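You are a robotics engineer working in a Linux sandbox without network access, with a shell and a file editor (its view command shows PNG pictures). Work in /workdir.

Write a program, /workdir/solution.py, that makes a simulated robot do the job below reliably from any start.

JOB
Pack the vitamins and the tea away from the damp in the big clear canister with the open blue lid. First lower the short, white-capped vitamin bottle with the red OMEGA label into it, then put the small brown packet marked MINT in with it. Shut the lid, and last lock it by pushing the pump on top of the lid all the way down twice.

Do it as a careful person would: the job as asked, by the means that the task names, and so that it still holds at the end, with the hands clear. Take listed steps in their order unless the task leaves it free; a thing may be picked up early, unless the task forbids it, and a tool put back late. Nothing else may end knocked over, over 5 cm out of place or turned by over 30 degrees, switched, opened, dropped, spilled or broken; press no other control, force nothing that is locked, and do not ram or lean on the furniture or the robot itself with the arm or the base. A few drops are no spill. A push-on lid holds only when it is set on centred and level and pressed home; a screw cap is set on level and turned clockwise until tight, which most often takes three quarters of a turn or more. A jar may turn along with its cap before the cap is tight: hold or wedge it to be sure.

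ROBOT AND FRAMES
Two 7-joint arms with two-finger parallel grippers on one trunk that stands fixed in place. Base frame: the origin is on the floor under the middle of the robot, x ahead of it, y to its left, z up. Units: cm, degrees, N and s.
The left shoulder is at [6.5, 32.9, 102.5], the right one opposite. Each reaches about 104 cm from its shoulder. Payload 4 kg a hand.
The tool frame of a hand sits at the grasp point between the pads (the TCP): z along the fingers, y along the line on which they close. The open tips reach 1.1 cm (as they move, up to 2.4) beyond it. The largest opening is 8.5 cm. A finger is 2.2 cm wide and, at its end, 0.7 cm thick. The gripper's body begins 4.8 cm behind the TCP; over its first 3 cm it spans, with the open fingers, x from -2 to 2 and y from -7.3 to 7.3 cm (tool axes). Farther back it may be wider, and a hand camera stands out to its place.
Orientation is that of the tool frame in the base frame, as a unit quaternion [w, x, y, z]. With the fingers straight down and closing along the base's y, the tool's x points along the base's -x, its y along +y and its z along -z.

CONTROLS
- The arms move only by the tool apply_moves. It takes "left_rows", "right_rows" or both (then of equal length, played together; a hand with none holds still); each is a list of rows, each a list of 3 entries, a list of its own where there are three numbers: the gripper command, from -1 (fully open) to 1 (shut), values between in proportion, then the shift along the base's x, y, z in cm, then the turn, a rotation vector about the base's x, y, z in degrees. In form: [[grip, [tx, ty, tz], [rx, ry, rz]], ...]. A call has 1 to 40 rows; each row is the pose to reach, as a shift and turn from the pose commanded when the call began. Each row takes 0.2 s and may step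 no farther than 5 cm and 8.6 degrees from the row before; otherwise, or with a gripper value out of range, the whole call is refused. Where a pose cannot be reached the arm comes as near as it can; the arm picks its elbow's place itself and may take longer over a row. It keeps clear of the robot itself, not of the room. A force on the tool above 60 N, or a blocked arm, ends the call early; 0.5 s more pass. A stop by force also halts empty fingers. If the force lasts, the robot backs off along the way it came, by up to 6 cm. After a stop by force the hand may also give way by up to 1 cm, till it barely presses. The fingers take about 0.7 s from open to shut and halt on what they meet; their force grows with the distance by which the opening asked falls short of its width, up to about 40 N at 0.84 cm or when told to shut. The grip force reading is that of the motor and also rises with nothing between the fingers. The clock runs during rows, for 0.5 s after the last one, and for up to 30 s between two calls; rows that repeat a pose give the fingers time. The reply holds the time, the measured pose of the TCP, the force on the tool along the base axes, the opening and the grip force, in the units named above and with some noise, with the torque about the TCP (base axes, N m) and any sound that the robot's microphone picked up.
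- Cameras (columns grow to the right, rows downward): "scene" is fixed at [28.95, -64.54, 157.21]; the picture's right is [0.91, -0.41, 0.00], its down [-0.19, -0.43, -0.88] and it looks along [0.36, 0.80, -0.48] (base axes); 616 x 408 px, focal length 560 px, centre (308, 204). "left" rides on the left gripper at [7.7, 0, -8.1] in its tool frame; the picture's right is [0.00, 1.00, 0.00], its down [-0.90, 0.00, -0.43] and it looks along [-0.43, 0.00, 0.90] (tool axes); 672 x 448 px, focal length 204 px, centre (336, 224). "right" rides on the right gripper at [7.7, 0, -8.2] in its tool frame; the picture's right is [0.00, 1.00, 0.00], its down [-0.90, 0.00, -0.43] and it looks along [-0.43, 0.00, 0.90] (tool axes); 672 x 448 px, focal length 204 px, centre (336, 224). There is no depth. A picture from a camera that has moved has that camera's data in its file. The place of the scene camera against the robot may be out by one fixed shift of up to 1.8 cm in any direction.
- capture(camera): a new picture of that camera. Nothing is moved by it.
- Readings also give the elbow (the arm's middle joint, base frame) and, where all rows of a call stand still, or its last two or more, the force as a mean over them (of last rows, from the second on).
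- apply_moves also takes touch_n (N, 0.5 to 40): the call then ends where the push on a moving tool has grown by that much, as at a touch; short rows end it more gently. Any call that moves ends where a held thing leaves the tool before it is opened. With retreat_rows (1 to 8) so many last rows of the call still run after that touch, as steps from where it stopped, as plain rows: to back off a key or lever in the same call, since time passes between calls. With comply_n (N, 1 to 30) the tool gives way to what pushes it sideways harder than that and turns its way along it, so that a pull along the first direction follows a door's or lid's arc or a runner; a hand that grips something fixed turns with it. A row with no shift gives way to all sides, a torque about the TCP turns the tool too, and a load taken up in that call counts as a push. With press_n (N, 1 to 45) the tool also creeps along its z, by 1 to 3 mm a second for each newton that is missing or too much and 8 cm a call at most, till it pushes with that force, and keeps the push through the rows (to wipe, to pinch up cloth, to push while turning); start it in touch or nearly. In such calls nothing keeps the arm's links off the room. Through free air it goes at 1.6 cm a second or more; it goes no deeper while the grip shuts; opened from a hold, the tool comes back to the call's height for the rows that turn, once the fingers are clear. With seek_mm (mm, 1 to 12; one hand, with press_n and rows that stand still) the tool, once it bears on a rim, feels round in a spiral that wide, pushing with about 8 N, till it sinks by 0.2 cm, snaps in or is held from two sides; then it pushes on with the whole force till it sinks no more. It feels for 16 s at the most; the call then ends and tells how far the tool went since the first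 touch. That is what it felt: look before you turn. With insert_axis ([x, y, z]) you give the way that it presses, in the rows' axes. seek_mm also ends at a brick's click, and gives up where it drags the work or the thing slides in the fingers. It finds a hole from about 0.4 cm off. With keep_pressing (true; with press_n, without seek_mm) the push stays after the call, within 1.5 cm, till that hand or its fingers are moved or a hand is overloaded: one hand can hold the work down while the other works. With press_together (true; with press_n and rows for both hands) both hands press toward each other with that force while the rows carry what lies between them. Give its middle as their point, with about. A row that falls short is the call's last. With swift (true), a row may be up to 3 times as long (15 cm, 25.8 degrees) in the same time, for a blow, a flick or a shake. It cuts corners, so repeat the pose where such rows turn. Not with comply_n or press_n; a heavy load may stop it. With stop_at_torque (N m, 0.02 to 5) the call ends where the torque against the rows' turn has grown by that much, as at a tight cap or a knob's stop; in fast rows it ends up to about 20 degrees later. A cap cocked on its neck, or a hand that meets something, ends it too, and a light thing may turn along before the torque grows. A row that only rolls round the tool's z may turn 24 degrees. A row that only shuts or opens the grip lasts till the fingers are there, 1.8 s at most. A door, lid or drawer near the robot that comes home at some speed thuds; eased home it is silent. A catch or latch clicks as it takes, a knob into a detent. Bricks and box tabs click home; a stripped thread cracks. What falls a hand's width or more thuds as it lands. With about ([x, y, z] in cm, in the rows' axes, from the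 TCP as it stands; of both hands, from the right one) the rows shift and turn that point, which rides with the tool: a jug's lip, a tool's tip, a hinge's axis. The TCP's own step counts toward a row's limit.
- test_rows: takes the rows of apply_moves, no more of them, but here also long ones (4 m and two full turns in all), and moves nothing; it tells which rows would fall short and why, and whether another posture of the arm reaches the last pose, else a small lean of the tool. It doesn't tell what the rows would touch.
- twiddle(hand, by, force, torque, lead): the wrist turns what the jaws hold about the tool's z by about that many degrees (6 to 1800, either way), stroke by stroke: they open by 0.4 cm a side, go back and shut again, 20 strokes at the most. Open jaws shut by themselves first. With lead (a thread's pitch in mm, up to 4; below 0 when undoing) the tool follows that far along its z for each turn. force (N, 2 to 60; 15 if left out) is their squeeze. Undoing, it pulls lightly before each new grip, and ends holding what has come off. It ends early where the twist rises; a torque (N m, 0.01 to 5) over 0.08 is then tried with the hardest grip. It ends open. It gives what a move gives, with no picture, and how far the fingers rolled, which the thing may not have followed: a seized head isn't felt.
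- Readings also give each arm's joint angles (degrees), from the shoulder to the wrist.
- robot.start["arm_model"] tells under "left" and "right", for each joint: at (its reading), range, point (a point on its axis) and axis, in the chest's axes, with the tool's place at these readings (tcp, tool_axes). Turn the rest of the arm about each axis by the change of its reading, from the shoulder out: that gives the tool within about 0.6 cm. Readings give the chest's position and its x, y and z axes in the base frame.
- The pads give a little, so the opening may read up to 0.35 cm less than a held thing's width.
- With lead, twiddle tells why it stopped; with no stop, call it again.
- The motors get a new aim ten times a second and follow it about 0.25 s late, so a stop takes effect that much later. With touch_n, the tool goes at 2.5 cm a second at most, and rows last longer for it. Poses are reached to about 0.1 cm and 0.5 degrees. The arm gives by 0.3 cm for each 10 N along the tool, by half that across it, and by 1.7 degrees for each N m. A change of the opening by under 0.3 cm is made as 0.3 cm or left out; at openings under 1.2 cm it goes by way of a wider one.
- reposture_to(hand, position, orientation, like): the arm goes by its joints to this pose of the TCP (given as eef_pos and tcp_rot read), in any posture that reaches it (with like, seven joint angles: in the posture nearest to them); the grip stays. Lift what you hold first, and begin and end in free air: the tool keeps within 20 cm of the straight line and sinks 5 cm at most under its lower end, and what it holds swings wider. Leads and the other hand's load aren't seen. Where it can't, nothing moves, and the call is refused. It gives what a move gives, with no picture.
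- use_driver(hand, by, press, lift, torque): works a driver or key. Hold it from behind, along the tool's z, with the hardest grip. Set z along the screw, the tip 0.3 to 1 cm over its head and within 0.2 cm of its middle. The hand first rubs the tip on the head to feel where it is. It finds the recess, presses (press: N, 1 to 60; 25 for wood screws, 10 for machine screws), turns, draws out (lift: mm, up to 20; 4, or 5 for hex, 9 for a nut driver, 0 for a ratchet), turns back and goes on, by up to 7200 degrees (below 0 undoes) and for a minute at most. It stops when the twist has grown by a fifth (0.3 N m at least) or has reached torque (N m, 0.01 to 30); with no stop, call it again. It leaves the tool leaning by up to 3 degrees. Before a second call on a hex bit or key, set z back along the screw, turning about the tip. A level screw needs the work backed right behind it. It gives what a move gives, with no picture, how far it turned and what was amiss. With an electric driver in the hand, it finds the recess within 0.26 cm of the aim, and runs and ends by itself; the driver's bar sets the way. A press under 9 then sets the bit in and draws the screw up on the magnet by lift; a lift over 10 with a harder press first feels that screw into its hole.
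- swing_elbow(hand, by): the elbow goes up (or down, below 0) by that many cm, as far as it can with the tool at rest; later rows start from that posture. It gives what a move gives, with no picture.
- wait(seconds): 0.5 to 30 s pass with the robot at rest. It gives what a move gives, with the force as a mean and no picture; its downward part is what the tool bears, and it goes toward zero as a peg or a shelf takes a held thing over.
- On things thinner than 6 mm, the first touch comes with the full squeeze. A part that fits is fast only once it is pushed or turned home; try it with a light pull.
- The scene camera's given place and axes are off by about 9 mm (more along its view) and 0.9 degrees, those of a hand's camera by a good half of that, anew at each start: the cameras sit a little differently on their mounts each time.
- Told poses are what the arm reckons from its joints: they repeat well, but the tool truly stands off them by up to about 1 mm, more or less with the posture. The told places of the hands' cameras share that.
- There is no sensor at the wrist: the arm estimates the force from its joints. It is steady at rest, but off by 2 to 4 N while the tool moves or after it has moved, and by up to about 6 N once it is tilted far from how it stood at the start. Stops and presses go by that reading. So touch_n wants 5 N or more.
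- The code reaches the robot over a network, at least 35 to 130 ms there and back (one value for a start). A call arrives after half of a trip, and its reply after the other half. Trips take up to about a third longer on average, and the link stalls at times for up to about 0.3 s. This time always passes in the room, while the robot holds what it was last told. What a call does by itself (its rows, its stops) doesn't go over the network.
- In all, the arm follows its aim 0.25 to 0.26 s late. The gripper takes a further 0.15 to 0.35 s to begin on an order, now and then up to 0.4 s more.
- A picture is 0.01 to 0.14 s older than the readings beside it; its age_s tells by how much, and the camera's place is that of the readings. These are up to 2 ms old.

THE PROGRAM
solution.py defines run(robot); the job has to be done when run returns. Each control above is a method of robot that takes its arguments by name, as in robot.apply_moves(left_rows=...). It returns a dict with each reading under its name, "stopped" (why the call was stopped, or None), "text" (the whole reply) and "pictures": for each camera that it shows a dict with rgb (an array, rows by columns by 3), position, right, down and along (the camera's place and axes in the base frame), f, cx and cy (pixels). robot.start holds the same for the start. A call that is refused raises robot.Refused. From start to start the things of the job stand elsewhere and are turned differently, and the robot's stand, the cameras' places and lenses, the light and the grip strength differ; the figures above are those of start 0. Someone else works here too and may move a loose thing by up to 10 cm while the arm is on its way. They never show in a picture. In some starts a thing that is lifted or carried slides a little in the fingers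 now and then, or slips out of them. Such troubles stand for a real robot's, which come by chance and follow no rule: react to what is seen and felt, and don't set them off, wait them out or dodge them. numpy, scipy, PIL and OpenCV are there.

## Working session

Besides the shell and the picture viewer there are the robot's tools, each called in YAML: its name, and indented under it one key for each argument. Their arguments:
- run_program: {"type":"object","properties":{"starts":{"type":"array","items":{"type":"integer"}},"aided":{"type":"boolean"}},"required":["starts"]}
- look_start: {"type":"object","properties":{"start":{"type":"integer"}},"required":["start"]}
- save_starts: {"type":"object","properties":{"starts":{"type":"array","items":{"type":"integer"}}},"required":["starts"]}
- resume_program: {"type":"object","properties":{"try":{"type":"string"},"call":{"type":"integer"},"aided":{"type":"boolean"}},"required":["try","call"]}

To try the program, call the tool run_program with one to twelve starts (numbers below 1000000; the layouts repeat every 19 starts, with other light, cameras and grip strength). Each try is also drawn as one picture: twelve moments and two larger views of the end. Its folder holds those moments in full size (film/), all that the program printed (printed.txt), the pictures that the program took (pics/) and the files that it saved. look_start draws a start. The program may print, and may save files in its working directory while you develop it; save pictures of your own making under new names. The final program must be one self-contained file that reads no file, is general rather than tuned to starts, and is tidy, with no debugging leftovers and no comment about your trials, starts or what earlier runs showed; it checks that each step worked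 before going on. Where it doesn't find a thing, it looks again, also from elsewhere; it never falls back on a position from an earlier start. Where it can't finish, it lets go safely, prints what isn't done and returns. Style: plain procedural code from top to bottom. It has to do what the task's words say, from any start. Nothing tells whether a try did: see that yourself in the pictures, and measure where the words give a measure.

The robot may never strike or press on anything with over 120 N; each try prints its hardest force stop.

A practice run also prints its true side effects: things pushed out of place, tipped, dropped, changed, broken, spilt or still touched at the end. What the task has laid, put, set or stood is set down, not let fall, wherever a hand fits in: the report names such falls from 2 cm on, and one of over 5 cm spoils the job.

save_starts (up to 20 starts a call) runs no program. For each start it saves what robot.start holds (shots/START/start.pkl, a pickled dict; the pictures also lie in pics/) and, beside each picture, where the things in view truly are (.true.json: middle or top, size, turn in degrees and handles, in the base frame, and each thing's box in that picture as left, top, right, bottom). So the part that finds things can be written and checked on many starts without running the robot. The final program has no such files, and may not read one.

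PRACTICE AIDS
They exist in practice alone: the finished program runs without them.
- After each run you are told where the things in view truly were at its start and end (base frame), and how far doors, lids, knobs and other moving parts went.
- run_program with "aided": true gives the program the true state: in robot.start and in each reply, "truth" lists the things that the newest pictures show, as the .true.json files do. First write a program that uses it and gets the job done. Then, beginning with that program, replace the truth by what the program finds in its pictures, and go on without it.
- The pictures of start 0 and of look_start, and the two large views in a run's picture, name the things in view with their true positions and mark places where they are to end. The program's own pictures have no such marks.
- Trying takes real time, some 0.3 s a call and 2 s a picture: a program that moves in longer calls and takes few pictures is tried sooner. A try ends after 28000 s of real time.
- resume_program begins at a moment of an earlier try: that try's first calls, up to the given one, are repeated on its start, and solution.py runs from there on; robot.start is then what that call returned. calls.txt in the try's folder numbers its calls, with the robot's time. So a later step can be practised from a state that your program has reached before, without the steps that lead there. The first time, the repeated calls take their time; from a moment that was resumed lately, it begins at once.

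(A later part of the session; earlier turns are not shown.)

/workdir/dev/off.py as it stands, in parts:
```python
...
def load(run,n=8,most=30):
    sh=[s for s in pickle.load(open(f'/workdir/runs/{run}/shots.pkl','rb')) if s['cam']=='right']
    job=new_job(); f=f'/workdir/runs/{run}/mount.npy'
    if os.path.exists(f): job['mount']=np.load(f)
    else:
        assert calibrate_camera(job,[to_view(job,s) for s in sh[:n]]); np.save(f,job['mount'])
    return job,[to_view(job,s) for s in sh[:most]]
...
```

View /workdir/chk129b.png

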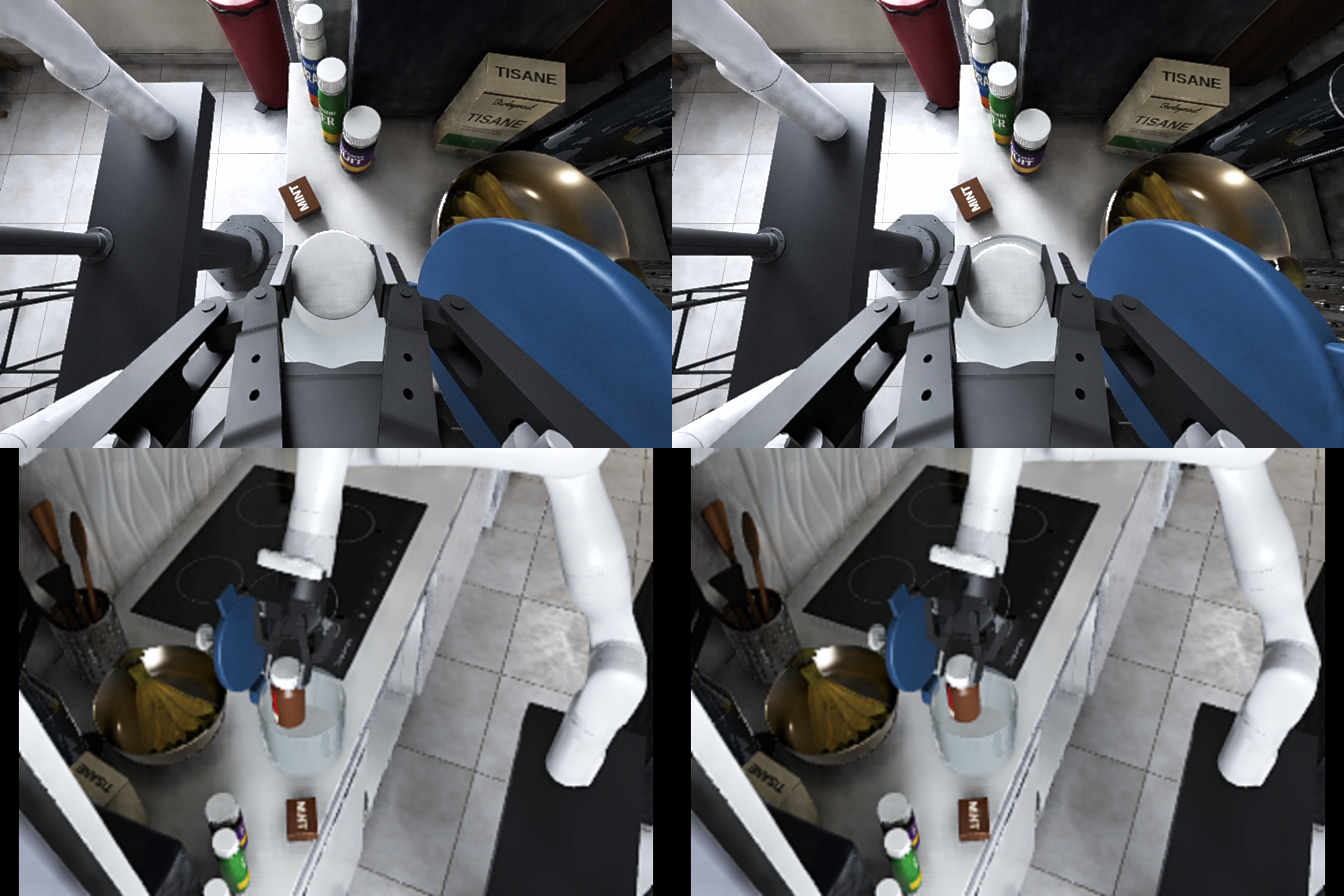

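run_program:
  starts: [132,134,135,136,137,138,139,140,141,142]
  aided: false

```text
start 132: the program ran to its end; ended at 180 s after 80 calls; force stops 0; side effects: none; picture: runs/032_start132/film.png
truly, at the start (base frame, cm): vitamin bottle middle [70.9, 4.8, 96.2], turned -19.0 degrees; vacuum canister top [64.5, -8.0, 91.5], turned -90.0 degrees; mint packet middle [59.1, 10.7, 92.2], turned -120.0 degrees; vacuum canister lid middle [74.5, -8.0, 111.5], turned to 100.0 degrees (shut 0.0, open 100.0); vacuum canister pump middle [81.6, -8.0, 110.0], slid to -0.0 (shut 0.0, open 2.5); fridge magnet middle [54.1, 50.5, 105.0], turned -90.0 degrees; fridge magnet middle [54.1, 53.0, 120.6], turned -90.0 degrees; vitamin bottle middle [60.2, 30.5, 97.5], turned -40.0 degrees; fridge magnet middle [54.1, 56.1, 115.4], turned -90.0 degrees; throat spray bottle middle [61.5, 25.0, 98.2], turned -40.0 degrees; fridge magnet middle [54.1, 58.6, 105.0], turned -90.0 degrees; fridge magnet middle [54.1, 48.8, 89.0], turned -90.0 degrees; vitamin bottle middle [64.0, 18.5, 97.7], turned -40.0 degrees; fridge magnet middle [54.1, 63.3, 113.8], turned -90.0 degrees; fridge magnet middle [54.1, 60.4, 97.0], turned -90.0 degrees; hob power key middle [65.1, -39.8, 91.6], slid to -0.0 (shut 0.0, open 0.2)
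truly, at the end (base frame, cm): vitamin bottle middle [64.6, -4.2, 96.6], turned 47.0 degrees; vacuum canister top [64.5, -8.0, 91.5], turned -90.0 degrees; mint packet middle [64.5, -10.4, 92.6], turned 89.0 degrees; vacuum canister lid middle [64.2, -8.0, 103.1], turned to -0.0 degrees (shut 0.0, open 100.0); vacuum canister pump middle [64.5, -8.0, 110.3], slid to -0.0 (shut 0.0, open 2.5); vacuum canister air release key middle [64.5, -12.5, 103.6], slid to -0.0 (shut 0.0, open 0.2); fridge magnet middle [54.1, 56.1, 115.4], turned -90.0 degrees; fridge magnet middle [54.1, 53.0, 120.6], turned -90.0 degrees; fridge magnet middle [54.1, 50.5, 105.0], turned -90.0 degrees; fridge magnet middle [54.1, 63.3, 113.8], turned -90.0 degrees; fridge magnet middle [54.1, 58.6, 105.0], turned -90.0 degrees; fridge magnet middle [54.1, 65.4, 105.0], turned -90.0 degrees; vacuum canister middle [65.3, -8.0, 96.9], turned -90.0 degrees; fridge magnet middle [54.1, 60.4, 97.0], turned -90.0 degrees; fridge door middle [57.6, 66.6, 125.2], turned to 0.0 degrees (shut 0.0, open 112.0); magnetic planner middle [54.3, 62.0, 137.0], turned -90.0 degrees
truly, parts that move: vacuum canister lid turns from 0 (shut) to 100 (open) degrees: 100 at the start, -0 to 100 on the way, -0 at the end; vacuum canister pump slides from 0 (shut) to 25 (open) mm: -0 at the start, -0 to 25 on the way, -0 at the end; hob power key slides from 0 (shut) to 2 (open) mm: -0 at the start, -0 to -0 on the way, -0 at the end; hob minus key slides from 0 (shut) to 2 (open) mm: -0 at the start, -0 to -0 on the way, -0 at the end; hob plus key slides from 0 (shut) to 2 (open) mm: -0 at the start, -0 to -0 on the way, -0 at the end; fridge door turns from 0 (shut) to 112 (open) degrees: 0 at the start, 0 to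 0 on the way, 0 at the end; soda maker seal slides from 0 (shut) to 12 (open) mm: 0 at the start, 0 to 0 on the way, 0 at the end; corner unit drawer slides from 0 (shut) to 450 (open) mm: 0 at the start, 0 to 0 on the way, 0 at the end
Done: both things are packed, the lid is shut and the pump went down twice.

start 134: the program ran to its end; ended at 181 s after 79 calls; force stops 0; side effects: none; picture: runs/032_start134/film.png
truly, at the start (base frame, cm): vitamin bottle middle [78.8, 12.2, 96.2], turned -40.0 degrees; vacuum canister top [64.5, -8.0, 91.5], turned -90.0 degrees; mint packet middle [63.4, 5.0, 92.2], turned -106.0 degrees; vacuum canister lid middle [74.5, -8.0, 111.5], turned to 100.0 degrees (shut 0.0, open 100.0); vacuum canister pump middle [81.6, -8.0, 110.0], slid to -0.0 (shut 0.0, open 2.5); fridge magnet middle [54.1, 50.5, 105.0], turned -90.0 degrees; vitamin bottle middle [60.2, 30.5, 97.5], turned -40.0 degrees; fridge magnet middle [54.1, 56.1, 115.4], turned -90.0 degrees; throat spray bottle middle [61.5, 25.0, 98.2], turned -40.0 degrees; fridge magnet middle [54.1, 58.6, 105.0], turned -90.0 degrees; fridge magnet middle [54.1, 48.8, 89.0], turned -90.0 degrees; vitamin bottle middle [64.0, 18.5, 97.7], turned -40.0 degrees; fridge magnet middle [54.1, 63.3, 113.8], turned -90.0 degrees; fridge magnet middle [54.1, 60.4, 97.0], turned -90.0 degrees; hob power key middle [65.1, -39.8, 91.6], slid to -0.0 (shut 0.0, open 0.2); fridge magnet middle [54.1, 55.8, 89.9], turned -90.0 degrees
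truly, at the end (base frame, cm): vitamin bottle middle [64.6, -4.1, 96.6], turned 30.0 degrees; vacuum canister top [64.5, -8.0, 91.5], turned -90.0 degrees; mint packet middle [64.7, -9.4, 92.6], turned -175.0 degrees; vacuum canister lid middle [64.2, -8.0, 103.1], turned to -0.0 degrees (shut 0.0, open 100.0); vacuum canister pump middle [64.5, -8.0, 110.3], slid to -0.0 (shut 0.0, open 2.5); vacuum canister air release key middle [64.5, -12.5, 103.6], slid to -0.0 (shut 0.0, open 0.2); fridge magnet middle [54.1, 56.1, 115.4], turned -90.0 degrees; fridge magnet middle [54.1, 50.5, 105.0], turned -90.0 degrees; fridge magnet middle [54.1, 63.3, 113.8], turned -90.0 degrees; fridge magnet middle [54.1, 58.6, 105.0], turned -90.0 degrees; fridge magnet middle [54.1, 65.4, 105.0], turned -90.0 degrees; fridge magnet middle [54.1, 69.9, 113.1], turned -90.0 degrees; vacuum canister middle [65.3, -8.0, 96.9], turned -90.0 degrees; fridge magnet middle [54.1, 60.4, 97.0], turned -90.0 degrees; fridge door middle [57.6, 66.6, 125.2], turned to 0.0 degrees (shut 0.0, open 112.0); fridge magnet middle [54.1, 69.2, 97.1], turned -90.0 degrees
truly, parts that move: vacuum canister lid turns from 0 (shut) to 100 (open) degrees: 100 at the start, -0 to 100 on the way, -0 at the end; vacuum canister pump slides from 0 (shut) to 25 (open) mm: -0 at the start, -0 to 25 on the way, -0 at the end; hob power key slides from 0 (shut) to 2 (open) mm: -0 at the start, -0 to -0 on the way, -0 at the end; hob minus key slides from 0 (shut) to 2 (open) mm: -0 at the start, -0 to -0 on the way, -0 at the end; hob plus key slides from 0 (shut) to 2 (open) mm: -0 at the start, -0 to -0 on the way, -0 at the end; fridge door turns from 0 (shut) to 112 (open) degrees: 0 at the start, 0 to 0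 on the way, 0 at the end; soda maker seal slides from 0 (shut) to 12 (open) mm: 0 at the start, 0 to 0 on the way, 0 at the end; corner unit drawer slides from 0 (shut) to 450 (open) mm: 0 at the start, 0 to 0 on the way, 0 at the end
Done: both things are packed, the lid is shut and the pump went down twice.

start 135: the program ran to its end; ended at 170 s after 73 calls; force stops 0; side effects: none; picture: runs/032_start135/film.png
truly, at the start (base frame, cm): vitamin bottle middle [73.8, 17.2, 96.2], turned -40.0 degrees; vacuum canister top [59.5, -3.0, 91.5], turned -90.0 degrees; mint packet middle [59.4, 10.2, 92.2], turned -9.0 degrees; vacuum canister lid middle [69.5, -3.0, 111.5], turned to 100.0 degrees (shut 0.0, open 100.0); vacuum canister pump middle [76.6, -3.0, 110.0], slid to -0.0 (shut 0.0, open 2.5); vitamin bottle middle [55.2, 35.5, 97.5], turned -40.0 degrees; throat spray bottle middle [56.5, 30.0, 98.2], turned -40.0 degrees; fridge magnet middle [49.1, 55.5, 105.0], turned -90.0 degrees; fridge magnet middle [49.1, 58.0, 120.6], turned -90.0 degrees; vitamin bottle middle [59.0, 23.5, 97.7], turned -40.0 degrees; fridge magnet middle [49.1, 61.1, 115.4], turned -90.0 degrees; hob power key middle [60.1, -34.8, 91.6], slid to -0.0 (shut 0.0, open 0.2); hob minus key middle [60.1, -38.8, 91.6], slid to -0.0 (shut 0.0, open 0.2); hob plus key middle [60.1, -42.8, 91.6], slid to -0.0 (shut 0.0, open 0.2); fridge magnet middle [49.1, 63.6, 105.0], turned -90.0 degrees; fridge magnet middle [49.1, 53.8, 89.0], turned -90.0 degrees
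truly, at the end (base frame, cm): vitamin bottle middle [59.5, 1.1, 96.6], turned 35.0 degrees; vacuum canister top [59.5, -3.0, 91.5], turned -90.0 degrees; mint packet middle [59.5, -4.6, 92.6], turned -89.0 degrees; vacuum canister lid middle [59.2, -3.0, 103.1], turned to -0.0 degrees (shut 0.0, open 100.0); vacuum canister pump middle [59.5, -3.0, 110.3], slid to -0.0 (shut 0.0, open 2.5); vacuum canister air release key middle [59.5, -7.5, 103.6], slid to -0.0 (shut 0.0, open 0.2); fridge magnet middle [49.1, 58.0, 120.6], turned -90.0 degrees; fridge magnet middle [49.1, 61.1, 115.4], turned -90.0 degrees; fridge magnet middle [49.1, 55.5, 105.0], turned -90.0 degrees; fridge magnet middle [49.1, 64.9, 121.2], turned -90.0 degrees; fridge magnet middle [49.1, 63.6, 105.0], turned -90.0 degrees; vacuum canister middle [60.3, -3.0, 96.9], turned -90.0 degrees; fridge magnet middle [49.1, 70.4, 105.0], turned -90.0 degrees; fridge magnet middle [49.1, 65.4, 97.0], turned -90.0 degrees; fridge door middle [52.6, 71.6, 125.2], turned to 0.0 degrees (shut 0.0, open 112.0); fridge magnet middle [49.1, 53.8, 89.0], turned -90.0 degrees
truly, parts that move: vacuum canister lid turns from 0 (shut) to 100 (open) degrees: 100 at the start, -0 to 100 on the way, -0 at the end; vacuum canister pump slides from 0 (shut) to 25 (open) mm: -0 at the start, -0 to 25 on the way, -0 at the end; hob power key slides from 0 (shut) to 2 (open) mm: -0 at the start, -0 to -0 on the way, -0 at the end; hob minus key slides from 0 (shut) to 2 (open) mm: -0 at the start, -0 to -0 on the way, -0 at the end; hob plus key slides from 0 (shut) to 2 (open) mm: -0 at the start, -0 to -0 on the way, -0 at the end; hob three zone key slides from 0 (shut) to 2 (open) mm: -0 at the start, -0 to -0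 on the way, -0 at the end; fridge door turns from 0 (shut) to 112 (open) degrees: 0 at the start, 0 to 0 on the way, 0 at the end; soda maker seal slides from 0 (shut) to 12 (open) mm: 0 at the start, 0 to 0 on the way, 0 at the end
Done: both things are packed, the lid is shut and the pump went down twice.

start 136: the program ran to its end; ended at 184 s after 76 calls; force stops 0; side effects: none; picture: runs/032_start136/film.png
truly, at the start (base frame, cm): vitamin bottle middle [73.8, 17.2, 96.2], turned -40.0 degrees; vacuum canister top [59.5, -3.0, 91.5], turned -90.0 degrees; mint packet middle [61.1, 10.0, 92.2], turned -103.0 degrees; vacuum canister lid middle [69.5, -3.0, 111.5], turned to 100.0 degrees (shut 0.0, open 100.0); vacuum canister pump middle [76.6, -3.0, 110.0], slid to -0.0 (shut 0.0, open 2.5); vitamin bottle middle [55.2, 35.5, 97.5], turned -40.0 degrees; throat spray bottle middle [56.5, 30.0, 98.2], turned -40.0 degrees; fridge magnet middle [49.1, 55.5, 105.0], turned -90.0 degrees; fridge magnet middle [49.1, 58.0, 120.6], turned -90.0 degrees; vitamin bottle middle [59.0, 23.5, 97.7], turned -40.0 degrees; fridge magnet middle [49.1, 61.1, 115.4], turned -90.0 degrees; hob power key middle [60.1, -34.8, 91.6], slid to -0.0 (shut 0.0, open 0.2); hob minus key middle [60.1, -38.8, 91.6], slid to -0.0 (shut 0.0, open 0.2); hob plus key middle [60.1, -42.8, 91.6], slid to -0.0 (shut 0.0, open 0.2); fridge magnet middle [49.1, 63.6, 105.0], turned -90.0 degrees; fridge magnet middle [49.1, 53.8, 89.0], turned -90.0 degrees
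truly, at the end (base frame, cm): vitamin bottle middle [59.2, 1.2, 96.6], turned 15.0 degrees; vacuum canister top [59.5, -3.0, 91.5], turned -90.0 degrees; mint packet middle [59.6, -6.2, 92.6], turned 4.0 degrees; vacuum canister lid middle [59.2, -3.0, 103.1], turned to -0.0 degrees (shut 0.0, open 100.0); vacuum canister pump middle [59.5, -3.0, 110.3], slid to -0.0 (shut 0.0, open 2.5); vacuum canister air release key middle [59.5, -7.5, 103.6], slid to -0.0 (shut 0.0, open 0.2); fridge magnet middle [49.1, 58.0, 120.6], turned -90.0 degrees; fridge magnet middle [49.1, 61.1, 115.4], turned -90.0 degrees; fridge magnet middle [49.1, 55.5, 105.0], turned -90.0 degrees; fridge magnet middle [49.1, 64.9, 121.2], turned -90.0 degrees; fridge magnet middle [49.1, 63.6, 105.0], turned -90.0 degrees; fridge magnet middle [49.1, 68.3, 113.8], turned -90.0 degrees; fridge magnet middle [49.1, 70.1, 121.1], turned -90.0 degrees; vacuum canister middle [60.3, -3.0, 96.9], turned -90.0 degrees; fridge magnet middle [49.1, 70.4, 105.0], turned -90.0 degrees; fridge magnet middle [49.1, 65.4, 97.0], turned -90.0 degrees
truly, parts that move: vacuum canister lid turns from 0 (shut) to 100 (open) degrees: 100 at the start, -0 to 100 on the way, -0 at the end; vacuum canister pump slides from 0 (shut) to 25 (open) mm: -0 at the start, -0 to 25 on the way, -0 at the end; hob power key slides from 0 (shut) to 2 (open) mm: -0 at the start, -0 to -0 on the way, -0 at the end; hob minus key slides from 0 (shut) to 2 (open) mm: -0 at the start, -0 to -0 on the way, -0 at the end; hob plus key slides from 0 (shut) to 2 (open) mm: -0 at the start, -0 to -0 on the way, -0 at the end; hob one zone key slides from 0 (shut) to 2 (open) mm: -0 at the start, -0 to -0 on the way, -0 at the end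; soda maker seal slides from 0 (shut) to 12 (open) mm: 0 at the start, 0 to 0 on the way, 0 at the end; corner unit drawer slides from 0 (shut) to 450 (open) mm: 0 at the start, 0 to 0 on the way, 0 at the end
Done: both things are packed, the lid is shut and the pump went down twice.

start 137: the program ran to its end; ended at 231 s after 106 calls; force stops 0; side effects: none; picture: runs/032_start137/film.png
truly, at the start (base frame, cm): vitamin bottle middle [68.8, 12.2, 96.2], turned -40.0 degrees; vacuum canister top [54.5, -8.0, 91.5], turned -90.0 degrees; mint packet middle [48.3, 7.2, 92.2], turned 29.0 degrees; vacuum canister lid middle [64.5, -8.0, 111.5], turned to 100.0 degrees (shut 0.0, open 100.0); vacuum canister pump middle [71.6, -8.0, 110.0], slid to -0.0 (shut 0.0, open 2.5); fridge magnet middle [44.1, 50.5, 105.0], turned -90.0 degrees; vitamin bottle middle [50.2, 30.5, 97.5], turned -40.0 degrees; throat spray bottle middle [51.5, 25.0, 98.2], turned -40.0 degrees; fridge magnet middle [44.1, 56.1, 115.4], turned -90.0 degrees; vitamin bottle middle [54.0, 18.5, 97.7], turned -40.0 degrees; fridge magnet middle [44.1, 58.6, 105.0], turned -90.0 degrees; hob power key middle [55.1, -39.8, 91.6], slid to -0.0 (shut 0.0, open 0.2); fridge magnet middle [44.1, 48.8, 89.0], turned -90.0 degrees; hob minus key middle [55.1, -43.8, 91.6], slid to -0.0 (shut 0.0, open 0.2); hob plus key middle [55.1, -47.8, 91.6], slid to -0.0 (shut 0.0, open 0.2); fridge magnet middle [44.1, 60.4, 97.0], turned -90.0 degrees
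truly, at the end (base frame, cm): vitamin bottle middle [54.3, -4.0, 96.6], turned 65.0 degrees; mint packet middle [54.5, -10.0, 92.6], turned 93.0 degrees; vacuum canister lid middle [54.2, -8.0, 103.1], turned to -0.0 degrees (shut 0.0, open 100.0); vacuum canister pump middle [54.5, -8.0, 110.3], slid to -0.0 (shut 0.0, open 2.5); fridge magnet middle [44.1, 56.1, 115.4], turned -90.0 degrees; vacuum canister air release key middle [54.5, -12.5, 103.6], slid to -0.0 (shut 0.0, open 0.2); fridge magnet middle [44.1, 50.5, 105.0], turned -90.0 degrees; fridge magnet middle [44.1, 58.6, 105.0], turned -90.0 degrees; fridge magnet middle [44.1, 65.4, 105.0], turned -90.0 degrees; fridge magnet middle [44.1, 60.4, 97.0], turned -90.0 degrees; vacuum canister middle [55.3, -8.0, 96.9], turned -90.0 degrees; fridge door middle [47.6, 66.6, 125.2], turned to 0.0 degrees (shut 0.0, open 112.0); fridge magnet middle [44.1, 69.2, 97.1], turned -90.0 degrees; fridge magnet middle [44.1, 55.8, 89.9], turned -90.0 degrees; fridge magnet middle [44.1, 48.8, 89.0], turned -90.0 degrees; vitamin bottle middle [57.8, 13.5, 96.5], turned -40.0 degrees
truly, parts that move: vacuum canister lid turns from 0 (shut) to 100 (open) degrees: 100 at the start, -0 to 100 on the way, -0 at the end; vacuum canister pump slides from 0 (shut) to 25 (open) mm: -0 at the start, -0 to 25 on the way, -0 at the end; hob power key slides from 0 (shut) to 2 (open) mm: -0 at the start, -0 to -0 on the way, -0 at the end; hob minus key slides from 0 (shut) to 2 (open) mm: -0 at the start, -0 to -0 on the way, -0 at the end; hob plus key slides from 0 (shut) to 2 (open) mm: -0 at the start, -0 to -0 on the way, -0 at the end; fridge door turns from 0 (shut) to 112 (open) degrees: 0 at the start, 0 to 0 on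 the way, 0 at the end; soda maker seal slides from 0 (shut) to 12 (open) mm: 0 at the start, 0 to 0 on the way, 0 at the end; corner unit drawer slides from 0 (shut) to 450 (open) mm: 0 at the start, 0 to 0 on the way, 0 at the end
Done: both things are packed, the lid is shut and the pump went down twice.

start 138: the program ran to its end; ended at 177 s after 75 calls; force stops 0; side effects: none; picture: runs/032_start138/film.png
truly, at the start (base frame, cm): vitamin bottle middle [78.8, 17.2, 96.2], turned -40.0 degrees; vacuum canister top [64.5, -3.0, 91.5], turned -90.0 degrees; mint packet middle [58.4, 14.2, 92.2], turned 173.0 degrees; vacuum canister lid middle [74.5, -3.0, 111.5], turned to 100.0 degrees (shut 0.0, open 100.0); vacuum canister pump middle [81.6, -3.0, 110.0], slid to -0.0 (shut 0.0, open 2.5); vitamin bottle middle [60.2, 35.5, 97.5], turned -40.0 degrees; throat spray bottle middle [61.5, 30.0, 98.2], turned -40.0 degrees; fridge magnet middle [54.1, 55.5, 105.0], turned -90.0 degrees; fridge magnet middle [54.1, 58.0, 120.6], turned -90.0 degrees; vitamin bottle middle [64.0, 23.5, 97.7], turned -40.0 degrees; fridge magnet middle [54.1, 61.1, 115.4], turned -90.0 degrees; hob power key middle [65.1, -34.8, 91.6], slid to -0.0 (shut 0.0, open 0.2); fridge magnet middle [54.1, 63.6, 105.0], turned -90.0 degrees; hob minus key middle [65.1, -38.8, 91.6], slid to -0.0 (shut 0.0, open 0.2); fridge magnet middle [54.1, 53.8, 89.0], turned -90.0 degrees; hob plus key middle [65.1, -42.8, 91.6], slid to -0.0 (shut 0.0, open 0.2)
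truly, at the end (base frame, cm): vitamin bottle middle [63.7, 0.9, 96.6], turned 40.0 degrees; vacuum canister top [64.5, -3.0, 91.5], turned -90.0 degrees; mint packet middle [64.8, -5.1, 92.6], turned 102.0 degrees; vacuum canister lid middle [64.2, -3.0, 103.1], turned to -0.0 degrees (shut 0.0, open 100.0); vacuum canister pump middle [64.5, -3.0, 110.3], slid to -0.0 (shut 0.0, open 2.5); vacuum canister air release key middle [64.5, -7.5, 103.6], slid to -0.0 (shut 0.0, open 0.2); fridge magnet middle [54.1, 58.0, 120.6], turned -90.0 degrees; fridge magnet middle [54.1, 61.1, 115.4], turned -90.0 degrees; fridge magnet middle [54.1, 55.5, 105.0], turned -90.0 degrees; fridge magnet middle [54.1, 64.9, 121.2], turned -90.0 degrees; fridge magnet middle [54.1, 63.6, 105.0], turned -90.0 degrees; fridge magnet middle [54.1, 68.3, 113.8], turned -90.0 degrees; fridge magnet middle [54.1, 70.1, 121.1], turned -90.0 degrees; vacuum canister middle [65.3, -3.0, 96.9], turned -90.0 degrees; fridge magnet middle [54.1, 70.4, 105.0], turned -90.0 degrees; fridge magnet middle [54.1, 65.4, 97.0], turned -90.0 degrees
truly, parts that move: vacuum canister lid turns from 0 (shut) to 100 (open) degrees: 100 at the start, -0 to 100 on the way, -0 at the end; vacuum canister pump slides from 0 (shut) to 25 (open) mm: -0 at the start, -0 to 25 on the way, -0 at the end; hob power key slides from 0 (shut) to 2 (open) mm: -0 at the start, -0 to -0 on the way, -0 at the end; hob minus key slides from 0 (shut) to 2 (open) mm: -0 at the start, -0 to -0 on the way, -0 at the end; hob plus key slides from 0 (shut) to 2 (open) mm: -0 at the start, -0 to -0 on the way, -0 at the end; hob one zone key slides from 0 (shut) to 2 (open) mm: -0 at the start, -0 to -0 on the way, -0 at the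 end; soda maker seal slides from 0 (shut) to 12 (open) mm: 0 at the start, 0 to 0 on the way, 0 at the end; corner unit drawer slides from 0 (shut) to 450 (open) mm: 0 at the start, 0 to 0 on the way, 0 at the end
Done: both things are packed, the lid is shut and the pump went down twice.

start 139: the program ran to its end; ended at 179 s after 77 calls; force stops 0; side effects: none; picture: runs/032_start139/film.png
truly, at the start (base frame, cm): vitamin bottle middle [71.5, 17.0, 96.2], turned -29.0 degrees; vacuum canister top [59.5, -8.0, 91.5], turned -90.0 degrees; mint packet middle [56.0, 6.0, 92.2], turned -90.0 degrees; vacuum canister lid middle [69.5, -8.0, 111.5], turned to 100.0 degrees (shut 0.0, open 100.0); vacuum canister pump middle [76.6, -8.0, 110.0], slid to -0.0 (shut 0.0, open 2.5); fridge magnet middle [49.1, 50.5, 105.0], turned -90.0 degrees; vitamin bottle middle [55.2, 30.5, 97.5], turned -40.0 degrees; fridge magnet middle [49.1, 56.1, 115.4], turned -90.0 degrees; throat spray bottle middle [56.5, 25.0, 98.2], turned -40.0 degrees; fridge magnet middle [49.1, 58.6, 105.0], turned -90.0 degrees; vitamin bottle middle [59.0, 18.5, 97.7], turned -40.0 degrees; fridge magnet middle [49.1, 48.8, 89.0], turned -90.0 degrees; hob power key middle [60.1, -39.8, 91.6], slid to -0.0 (shut 0.0, open 0.2); hob minus key middle [60.1, -43.8, 91.6], slid to -0.0 (shut 0.0, open 0.2); fridge magnet middle [49.1, 60.4, 97.0], turned -90.0 degrees; fridge magnet middle [49.1, 55.8, 89.9], turned -90.0 degrees
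truly, at the end (base frame, cm): vitamin bottle middle [59.6, -4.0, 96.6], turned 11.0 degrees; mint packet middle [59.5, -9.3, 92.6], turned 180.0 degrees; vacuum canister lid middle [59.2, -8.0, 103.1], turned to -0.0 degrees (shut 0.0, open 100.0); vacuum canister pump middle [59.5, -8.0, 110.3], slid to -0.0 (shut 0.0, open 2.5); fridge magnet middle [49.1, 56.1, 115.4], turned -90.0 degrees; vacuum canister air release key middle [59.5, -12.5, 103.6], slid to -0.0 (shut 0.0, open 0.2); fridge magnet middle [49.1, 50.5, 105.0], turned -90.0 degrees; fridge magnet middle [49.1, 58.6, 105.0], turned -90.0 degrees; fridge magnet middle [49.1, 65.4, 105.0], turned -90.0 degrees; vacuum canister middle [60.3, -8.0, 96.9], turned -90.0 degrees; fridge magnet middle [49.1, 60.4, 97.0], turned -90.0 degrees; fridge door middle [52.6, 66.6, 125.2], turned to 0.0 degrees (shut 0.0, open 112.0); fridge magnet middle [49.1, 69.2, 97.1], turned -90.0 degrees; fridge magnet middle [49.1, 55.8, 89.9], turned -90.0 degrees; fridge magnet middle [49.1, 48.8, 89.0], turned -90.0 degrees; vitamin bottle middle [59.0, 18.5, 97.7], turned -40.0 degrees
truly, parts that move: vacuum canister lid turns from 0 (shut) to 100 (open) degrees: 100 at the start, -0 to 100 on the way, -0 at the end; vacuum canister pump slides from 0 (shut) to 25 (open) mm: -0 at the start, -0 to 25 on the way, -0 at the end; hob power key slides from 0 (shut) to 2 (open) mm: -0 at the start, -0 to -0 on the way, -0 at the end; hob minus key slides from 0 (shut) to 2 (open) mm: -0 at the start, -0 to -0 on the way, -0 at the end; hob plus key slides from 0 (shut) to 2 (open) mm: -0 at the start, -0 to -0 on the way, -0 at the end; fridge door turns from 0 (shut) to 112 (open) degrees: 0 at the start, 0 to 0 on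 the way, 0 at the end; soda maker seal slides from 0 (shut) to 12 (open) mm: 0 at the start, 0 to 0 on the way, 0 at the end; corner unit drawer slides from 0 (shut) to 450 (open) mm: 0 at the start, 0 to 0 on the way, 0 at the end
Done: both things are packed, the lid is shut and the pump went down twice.

start 140: the program ran to its end; ended at 182 s after 77 calls; force stops 0; side effects: none; picture: runs/032_start140/film.png
truly, at the start (base frame, cm): vitamin bottle middle [73.8, 12.2, 96.2], turned -40.0 degrees; vacuum canister top [59.5, -8.0, 91.5], turned -90.0 degrees; mint packet middle [58.2, 4.6, 92.2], turned -38.0 degrees; vacuum canister lid middle [69.5, -8.0, 111.5], turned to 100.0 degrees (shut 0.0, open 100.0); vacuum canister pump middle [76.6, -8.0, 110.0], slid to -0.0 (shut 0.0, open 2.5); fridge magnet middle [49.1, 50.5, 105.0], turned -90.0 degrees; vitamin bottle middle [55.2, 30.5, 97.5], turned -40.0 degrees; fridge magnet middle [49.1, 56.1, 115.4], turned -90.0 degrees; throat spray bottle middle [56.5, 25.0, 98.2], turned -40.0 degrees; fridge magnet middle [49.1, 58.6, 105.0], turned -90.0 degrees; vitamin bottle middle [59.0, 18.5, 97.7], turned -40.0 degrees; fridge magnet middle [49.1, 48.8, 89.0], turned -90.0 degrees; hob power key middle [60.1, -39.8, 91.6], slid to -0.0 (shut 0.0, open 0.2); hob minus key middle [60.1, -43.8, 91.6], slid to -0.0 (shut 0.0, open 0.2); fridge magnet middle [49.1, 60.4, 97.0], turned -90.0 degrees; fridge magnet middle [49.1, 55.8, 89.9], turned -90.0 degrees
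truly, at the end (base frame, cm): vitamin bottle middle [59.5, -3.9, 96.6], turned 50.0 degrees; vacuum canister top [59.5, -8.0, 91.5], turned -90.0 degrees; mint packet middle [59.5, -9.6, 92.6], turned -87.0 degrees; vacuum canister lid middle [59.2, -8.0, 103.1], turned to -0.0 degrees (shut 0.0, open 100.0); vacuum canister pump middle [59.5, -8.0, 110.3], slid to -0.0 (shut 0.0, open 2.5); fridge magnet middle [49.1, 56.1, 115.4], turned -90.0 degrees; vacuum canister air release key middle [59.5, -12.5, 103.6], slid to -0.0 (shut 0.0, open 0.2); fridge magnet middle [49.1, 50.5, 105.0], turned -90.0 degrees; fridge magnet middle [49.1, 58.6, 105.0], turned -90.0 degrees; fridge magnet middle [49.1, 65.4, 105.0], turned -90.0 degrees; vacuum canister middle [60.3, -8.0, 96.9], turned -90.0 degrees; fridge magnet middle [49.1, 60.4, 97.0], turned -90.0 degrees; fridge door middle [52.6, 66.6, 125.2], turned to 0.0 degrees (shut 0.0, open 112.0); fridge magnet middle [49.1, 69.2, 97.1], turned -90.0 degrees; fridge magnet middle [49.1, 55.8, 89.9], turned -90.0 degrees; fridge magnet middle [49.1, 48.8, 89.0], turned -90.0 degrees
truly, parts that move: vacuum canister lid turns from 0 (shut) to 100 (open) degrees: 100 at the start, -0 to 100 on the way, -0 at the end; vacuum canister pump slides from 0 (shut) to 25 (open) mm: -0 at the start, -0 to 25 on the way, -0 at the end; hob power key slides from 0 (shut) to 2 (open) mm: -0 at the start, -0 to -0 on the way, -0 at the end; hob minus key slides from 0 (shut) to 2 (open) mm: -0 at the start, -0 to -0 on the way, -0 at the end; fridge door turns from 0 (shut) to 112 (open) degrees: 0 at the start, 0 to 0 on the way, 0 at the end; soda maker seal slides from 0 (shut) to 12 (open) mm: 0 at the start, 0 to 0 on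 the way, 0 at the end; corner unit drawer slides from 0 (shut) to 450 (open) mm: 0 at the start, 0 to 0 on the way, 0 at the end; vacuum canister air release key slides from 0 (shut) to 2 (open) mm: -0 at the start, -0 to -0 on the way, -0 at the end
Done: both things are packed, the lid is shut and the pump went down twice.

start 141: the program ran to its end; ended at 178 s after 76 calls; force stops 0; side effects: none; picture: runs/032_start141/film.png
truly, at the start (base frame, cm): vitamin bottle middle [73.8, 12.2, 96.2], turned -40.0 degrees; vacuum canister top [59.5, -8.0, 91.5], turned -90.0 degrees; mint packet middle [60.2, 5.1, 92.2], turned 157.0 degrees; vacuum canister lid middle [69.5, -8.0, 111.5], turned to 100.0 degrees (shut 0.0, open 100.0); vacuum canister pump middle [76.6, -8.0, 110.0], slid to -0.0 (shut 0.0, open 2.5); fridge magnet middle [49.1, 50.5, 105.0], turned -90.0 degrees; vitamin bottle middle [55.2, 30.5, 97.5], turned -40.0 degrees; throat spray bottle middle [56.5, 25.0, 98.2], turned -40.0 degrees; fridge magnet middle [49.1, 58.6, 105.0], turned -90.0 degrees; vitamin bottle middle [59.0, 18.5, 97.7], turned -40.0 degrees; fridge magnet middle [49.1, 48.8, 89.0], turned -90.0 degrees; hob power key middle [60.1, -39.8, 91.6], slid to -0.0 (shut 0.0, open 0.2); hob minus key middle [60.1, -43.8, 91.6], slid to -0.0 (shut 0.0, open 0.2); fridge magnet middle [49.1, 60.4, 97.0], turned -90.0 degrees; fridge magnet middle [49.1, 55.8, 89.9], turned -90.0 degrees; hob plus key middle [60.1, -47.8, 91.6], slid to -0.0 (shut 0.0, open 0.2)
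truly, at the end (base frame, cm): vitamin bottle middle [59.5, -3.8, 96.6], turned 31.0 degrees; vacuum canister top [59.5, -8.0, 91.5], turned -90.0 degrees; mint packet middle [59.6, -9.4, 94.4], turned 91.0 degrees; vacuum canister lid middle [59.2, -8.0, 103.1], turned to -0.0 degrees (shut 0.0, open 100.0); vacuum canister pump middle [59.5, -8.0, 110.3], slid to -0.0 (shut 0.0, open 2.5); vacuum canister air release key middle [59.5, -12.5, 103.6], slid to -0.0 (shut 0.0, open 0.2); fridge magnet middle [49.1, 50.5, 105.0], turned -90.0 degrees; fridge magnet middle [49.1, 58.6, 105.0], turned -90.0 degrees; fridge magnet middle [49.1, 65.4, 105.0], turned -90.0 degrees; vacuum canister middle [60.3, -8.0, 96.9], turned -90.0 degrees; fridge magnet middle [49.1, 60.4, 97.0], turned -90.0 degrees; fridge door middle [52.6, 66.6, 125.2], turned to 0.0 degrees (shut 0.0, open 112.0); fridge magnet middle [49.1, 69.2, 97.1], turned -90.0 degrees; fridge magnet middle [49.1, 55.8, 89.9], turned -90.0 degrees; fridge magnet middle [49.1, 48.8, 89.0], turned -90.0 degrees; vitamin bottle middle [59.0, 18.5, 97.7], turned -40.0 degrees
truly, parts that move: vacuum canister lid turns from 0 (shut) to 100 (open) degrees: 100 at the start, -0 to 100 on the way, -0 at the end; vacuum canister pump slides from 0 (shut) to 25 (open) mm: -0 at the start, -0 to 25 on the way, -0 at the end; hob power key slides from 0 (shut) to 2 (open) mm: -0 at the start, -0 to -0 on the way, -0 at the end; hob minus key slides from 0 (shut) to 2 (open) mm: -0 at the start, -0 to -0 on the way, -0 at the end; hob plus key slides from 0 (shut) to 2 (open) mm: -0 at the start, -0 to -0 on the way, -0 at the end; fridge door turns from 0 (shut) to 112 (open) degrees: 0 at the start, 0 to 0 on the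 way, 0 at the end; soda maker seal slides from 0 (shut) to 12 (open) mm: 0 at the start, 0 to 0 on the way, 0 at the end; corner unit drawer slides from 0 (shut) to 450 (open) mm: 0 at the start, 0 to 0 on the way, 0 at the end
Done: both things are packed, the lid is shut and the pump went down twice.

start 142: the program ran to its end; ended at 172 s after 74 calls; force stops 0; side effects: none; picture: runs/032_start142/film.png
truly, at the start (base frame, cm): vitamin bottle middle [73.8, 17.2, 96.2], turned -40.0 degrees; vacuum canister top [59.5, -3.0, 91.5], turned -90.0 degrees; mint packet middle [52.9, 12.3, 92.2], turned 89.0 degrees; vacuum canister lid middle [69.5, -3.0, 111.5], turned to 100.0 degrees (shut 0.0, open 100.0); vacuum canister pump middle [76.6, -3.0, 110.0], slid to -0.0 (shut 0.0, open 2.5); vitamin bottle middle [55.2, 35.5, 97.5], turned -40.0 degrees; throat spray bottle middle [56.5, 30.0, 98.2], turned -40.0 degrees; fridge magnet middle [49.1, 55.5, 105.0], turned -90.0 degrees; fridge magnet middle [49.1, 58.0, 120.6], turned -90.0 degrees; vitamin bottle middle [59.0, 23.5, 97.7], turned -40.0 degrees; fridge magnet middle [49.1, 61.1, 115.4], turned -90.0 degrees; hob power key middle [60.1, -34.8, 91.6], slid to -0.0 (shut 0.0, open 0.2); hob minus key middle [60.1, -38.8, 91.6], slid to -0.0 (shut 0.0, open 0.2); hob plus key middle [60.1, -42.8, 91.6], slid to -0.0 (shut 0.0, open 0.2); fridge magnet middle [49.1, 63.6, 105.0], turned -90.0 degrees; fridge magnet middle [49.1, 53.8, 89.0], turned -90.0 degrees
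truly, at the end (base frame, cm): vitamin bottle middle [59.5, 0.9, 96.6], turned 30.0 degrees; vacuum canister top [59.5, -3.0, 91.5], turned -90.0 degrees; mint packet middle [59.6, -4.8, 92.6], turned -90.0 degrees; vacuum canister lid middle [59.2, -3.0, 103.1], turned to -0.0 degrees (shut 0.0, open 100.0); vacuum canister pump middle [59.5, -3.0, 110.3], slid to -0.0 (shut 0.0, open 2.5); vacuum canister air release key middle [59.5, -7.5, 103.6], slid to -0.0 (shut 0.0, open 0.2); fridge magnet middle [49.1, 58.0, 120.6], turned -90.0 degrees; fridge magnet middle [49.1, 61.1, 115.4], turned -90.0 degrees; fridge magnet middle [49.1, 55.5, 105.0], turned -90.0 degrees; fridge magnet middle [49.1, 64.9, 121.2], turned -90.0 degrees; fridge magnet middle [49.1, 63.6, 105.0], turned -90.0 degrees; fridge magnet middle [49.1, 68.3, 113.8], turned -90.0 degrees; fridge magnet middle [49.1, 70.1, 121.1], turned -90.0 degrees; vacuum canister middle [60.2, -3.0, 96.9], turned -90.0 degrees; fridge magnet middle [49.1, 70.4, 105.0], turned -90.0 degrees; fridge magnet middle [49.1, 65.4, 97.0], turned -90.0 degrees
truly, parts that move: vacuum canister lid turns from 0 (shut) to 100 (open) degrees: 100 at the start, -0 to 100 on the way, -0 at the end; vacuum canister pump slides from 0 (shut) to 25 (open) mm: -0 at the start, -0 to 25 on the way, -0 at the end; hob power key slides from 0 (shut) to 2 (open) mm: -0 at the start, -0 to -0 on the way, -0 at the end; hob minus key slides from 0 (shut) to 2 (open) mm: -0 at the start, -0 to -0 on the way, -0 at the end; hob plus key slides from 0 (shut) to 2 (open) mm: -0 at the start, -0 to -0 on the way, -0 at the end; soda maker seal slides from 0 (shut) to 12 (open) mm: 0 at the start, 0 to 0 on the way, 0 at the end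; corner unit drawer slides from 0 (shut) to 450 (open) mm: 0 at the start, 0 to 0 on the way, 0 at the end; vacuum canister air release key slides from 0 (shut) to 2 (open) mm: -0 at the start, -0 to -0 on the way, -0 at the end
Done: both things are packed, the lid is shut and the pump went down twice.
```

```bash
cd /workdir; cmp solution.py final_v2.py && cmp solution.py runs/032_start137/solution.py && echo "final file in place"; paste -sd' ' <(awk '{print $1":"$2":"substr($4,1,3)}' runs/032_start137/calls.txt); python3 - <<'E'
import json,glob
for r in ('032_start137','032_start141'):
    print(r)
    for f in sorted(glob.glob(f'runs/{r}/pics/*_right.json')):
        d=json.load(open(f)); print(' ',f.split('/')[-1], [round(x,1) for x in d['position']])
E
```

```text
final file in place
1:3.1:app 2:4.8:app 3:12.8:rep 4:15.6:app 5:15.7:cap 6:18.7:rep 7:19.7:app 8:19.8:cap 9:21.8:rep 10:22.9:app 11:23.0:cap 12:26.2:app 13:26.3:cap 14:30.1:rep 15:31.1:app 16:31.3:cap 17:34.5:app 18:34.6:cap 19:37.1:rep 20:38.1:app 21:38.2:cap 22:42.2:app 23:42.3:cap 24:44.2:app 25:44.3:cap 26:46.4:app 27:46.6:cap 28:48.0:swi 29:51.2:app 30:51.3:cap 31:53.2:app 32:53.3:cap 33:57.2:rep 34:58.2:app 35:58.4:cap 36:70.2:app 37:70.3:cap 38:72.0:app 39:75.5:app 40:77.1:app 41:78.5:app 42:85.9:app 43:86.0:cap 44:87.2:app 45:93.6:app 46:95.2:app 47:99.0:app 48:99.1:cap 49:105.8:app 50:105.9:cap 51:109.1:app 52:109.2:cap 53:114.0:rep 54:115.0:app 55:115.1:cap 56:117.2:rep 57:118.2:app 58:118.3:cap 59:121.5:app 60:121.6:cap 61:125.4:rep 62:126.4:app 63:126.5:cap 64:129.7:app 65:129.8:cap 66:132.3:rep 67:133.3:app 68:133.5:cap 69:136.2:app 70:136.4:cap 71:138.2:app 72:138.4:cap 73:140.4:app 74:140.6:cap 75:149.2:app 76:149.3:cap 77:151.0:app 78:154.7:app 79:156.3:app 80:157.7:app 81:163.5:app 82:163.6:cap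 83:164.8:app 84:170.0:app 85:171.8:app 86:175.2:app 87:175.4:cap 88:181.8:app 89:184.6:app 90:184.7:cap 91:188.8:app 92:197.4:app 93:204.0:app 94:206.4:app 95:206.5:cap 96:211.6:app 97:211.7:cap 98:215.9:app 99:216.9:app 100:218.9:app 101:220.4:app 102:224.2:app 103:225.2:app 104:227.2:app 105:228.6:app 106:231.1:app
032_start137
  000_right.json [29.6, -33.6, 121.0]
  006_right.json [31.9, -9.0, 130.9]
  010_right.json [36.2, -13.8, 127.1]
  013_right.json [44.2, -15.8, 124.0]
  016_right.json [50.2, -10.9, 124.1]
  019_right.json [48.2, 0.1, 126.0]
  022_right.json [38.2, 0.3, 127.1]
  026_right.json [44.2, 9.3, 128.1]
  029_right.json [59.6, 16.0, 126.0]
  031_right.json [67.5, 14.0, 126.0]
  033_right.json [68.5, 6.1, 130.1]
  037_right.json [39.2, 11.0, 125.9]
  040_right.json [47.3, 9.0, 126.0]
  044_right.json [48.1, 1.0, 127.0]
  047_right.json [66.4, 12.7, 117.0]
  055_right.json [54.4, -2.8, 124.9]
  062_right.json [54.4, -2.8, 124.8]
  065_right.json [48.4, 7.2, 110.2]
  067_right.json [31.9, -9.1, 130.9]
  071_right.json [36.3, -14.2, 127.0]
  074_right.json [44.3, -16.0, 124.0]
  077_right.json [50.3, -11.1, 124.0]
  080_right.json [48.3, -0.1, 126.0]
  083_right.json [38.4, -0.1, 127.0]
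  086_right.json [44.3, 8.9, 128.0]
  088_right.json [44.6, 10.1, 126.0]
  091_right.json [52.5, 8.1, 126.0]
  093_right.json [53.5, 0.1, 127.0]
  096_right.json [61.4, 10.7, 108.3]
  103_right.json [54.0, -0.9, 114.7]
  109_right.json [54.0, -0.9, 114.8]
  113_right.json [58.3, -24.3, 112.7]
  119_right.json [46.4, -27.4, 102.4]
  122_right.json [58.4, -5.1, 125.8]
032_start141
  000_right.json [29.6, -33.5, 121.0]
  007_right.json [32.0, -8.9, 130.9]
  011_right.json [41.7, -13.0, 126.1]
  014_right.json [49.8, -14.9, 123.0]
  017_right.json [55.7, -10.1, 123.1]
  019_right.json [53.8, 1.0, 125.0]
  022_right.json [43.7, 1.1, 126.1]
  024_right.json [49.7, 10.1, 127.1]
  028_right.json [64.9, 16.3, 126.0]
  030_right.json [71.1, 13.3, 125.9]
  033_right.json [70.2, 4.4, 131.0]
  035_right.json [51.3, 9.2, 126.0]
  037_right.json [59.3, 7.3, 125.9]
  040_right.json [60.2, -0.6, 127.0]
  043_right.json [71.6, 11.6, 117.0]
  051_right.json [59.5, -2.4, 124.8]
  058_right.json [59.6, -2.5, 124.7]
  061_right.json [52.2, 8.8, 108.9]
  069_right.json [58.9, -16.0, 118.3]
  075_right.json [58.8, -16.0, 117.9]
  078_right.json [63.6, -24.0, 112.8]
  085_right.json [51.5, -27.0, 102.6]
  087_right.json [63.7, -4.9, 125.9]
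```

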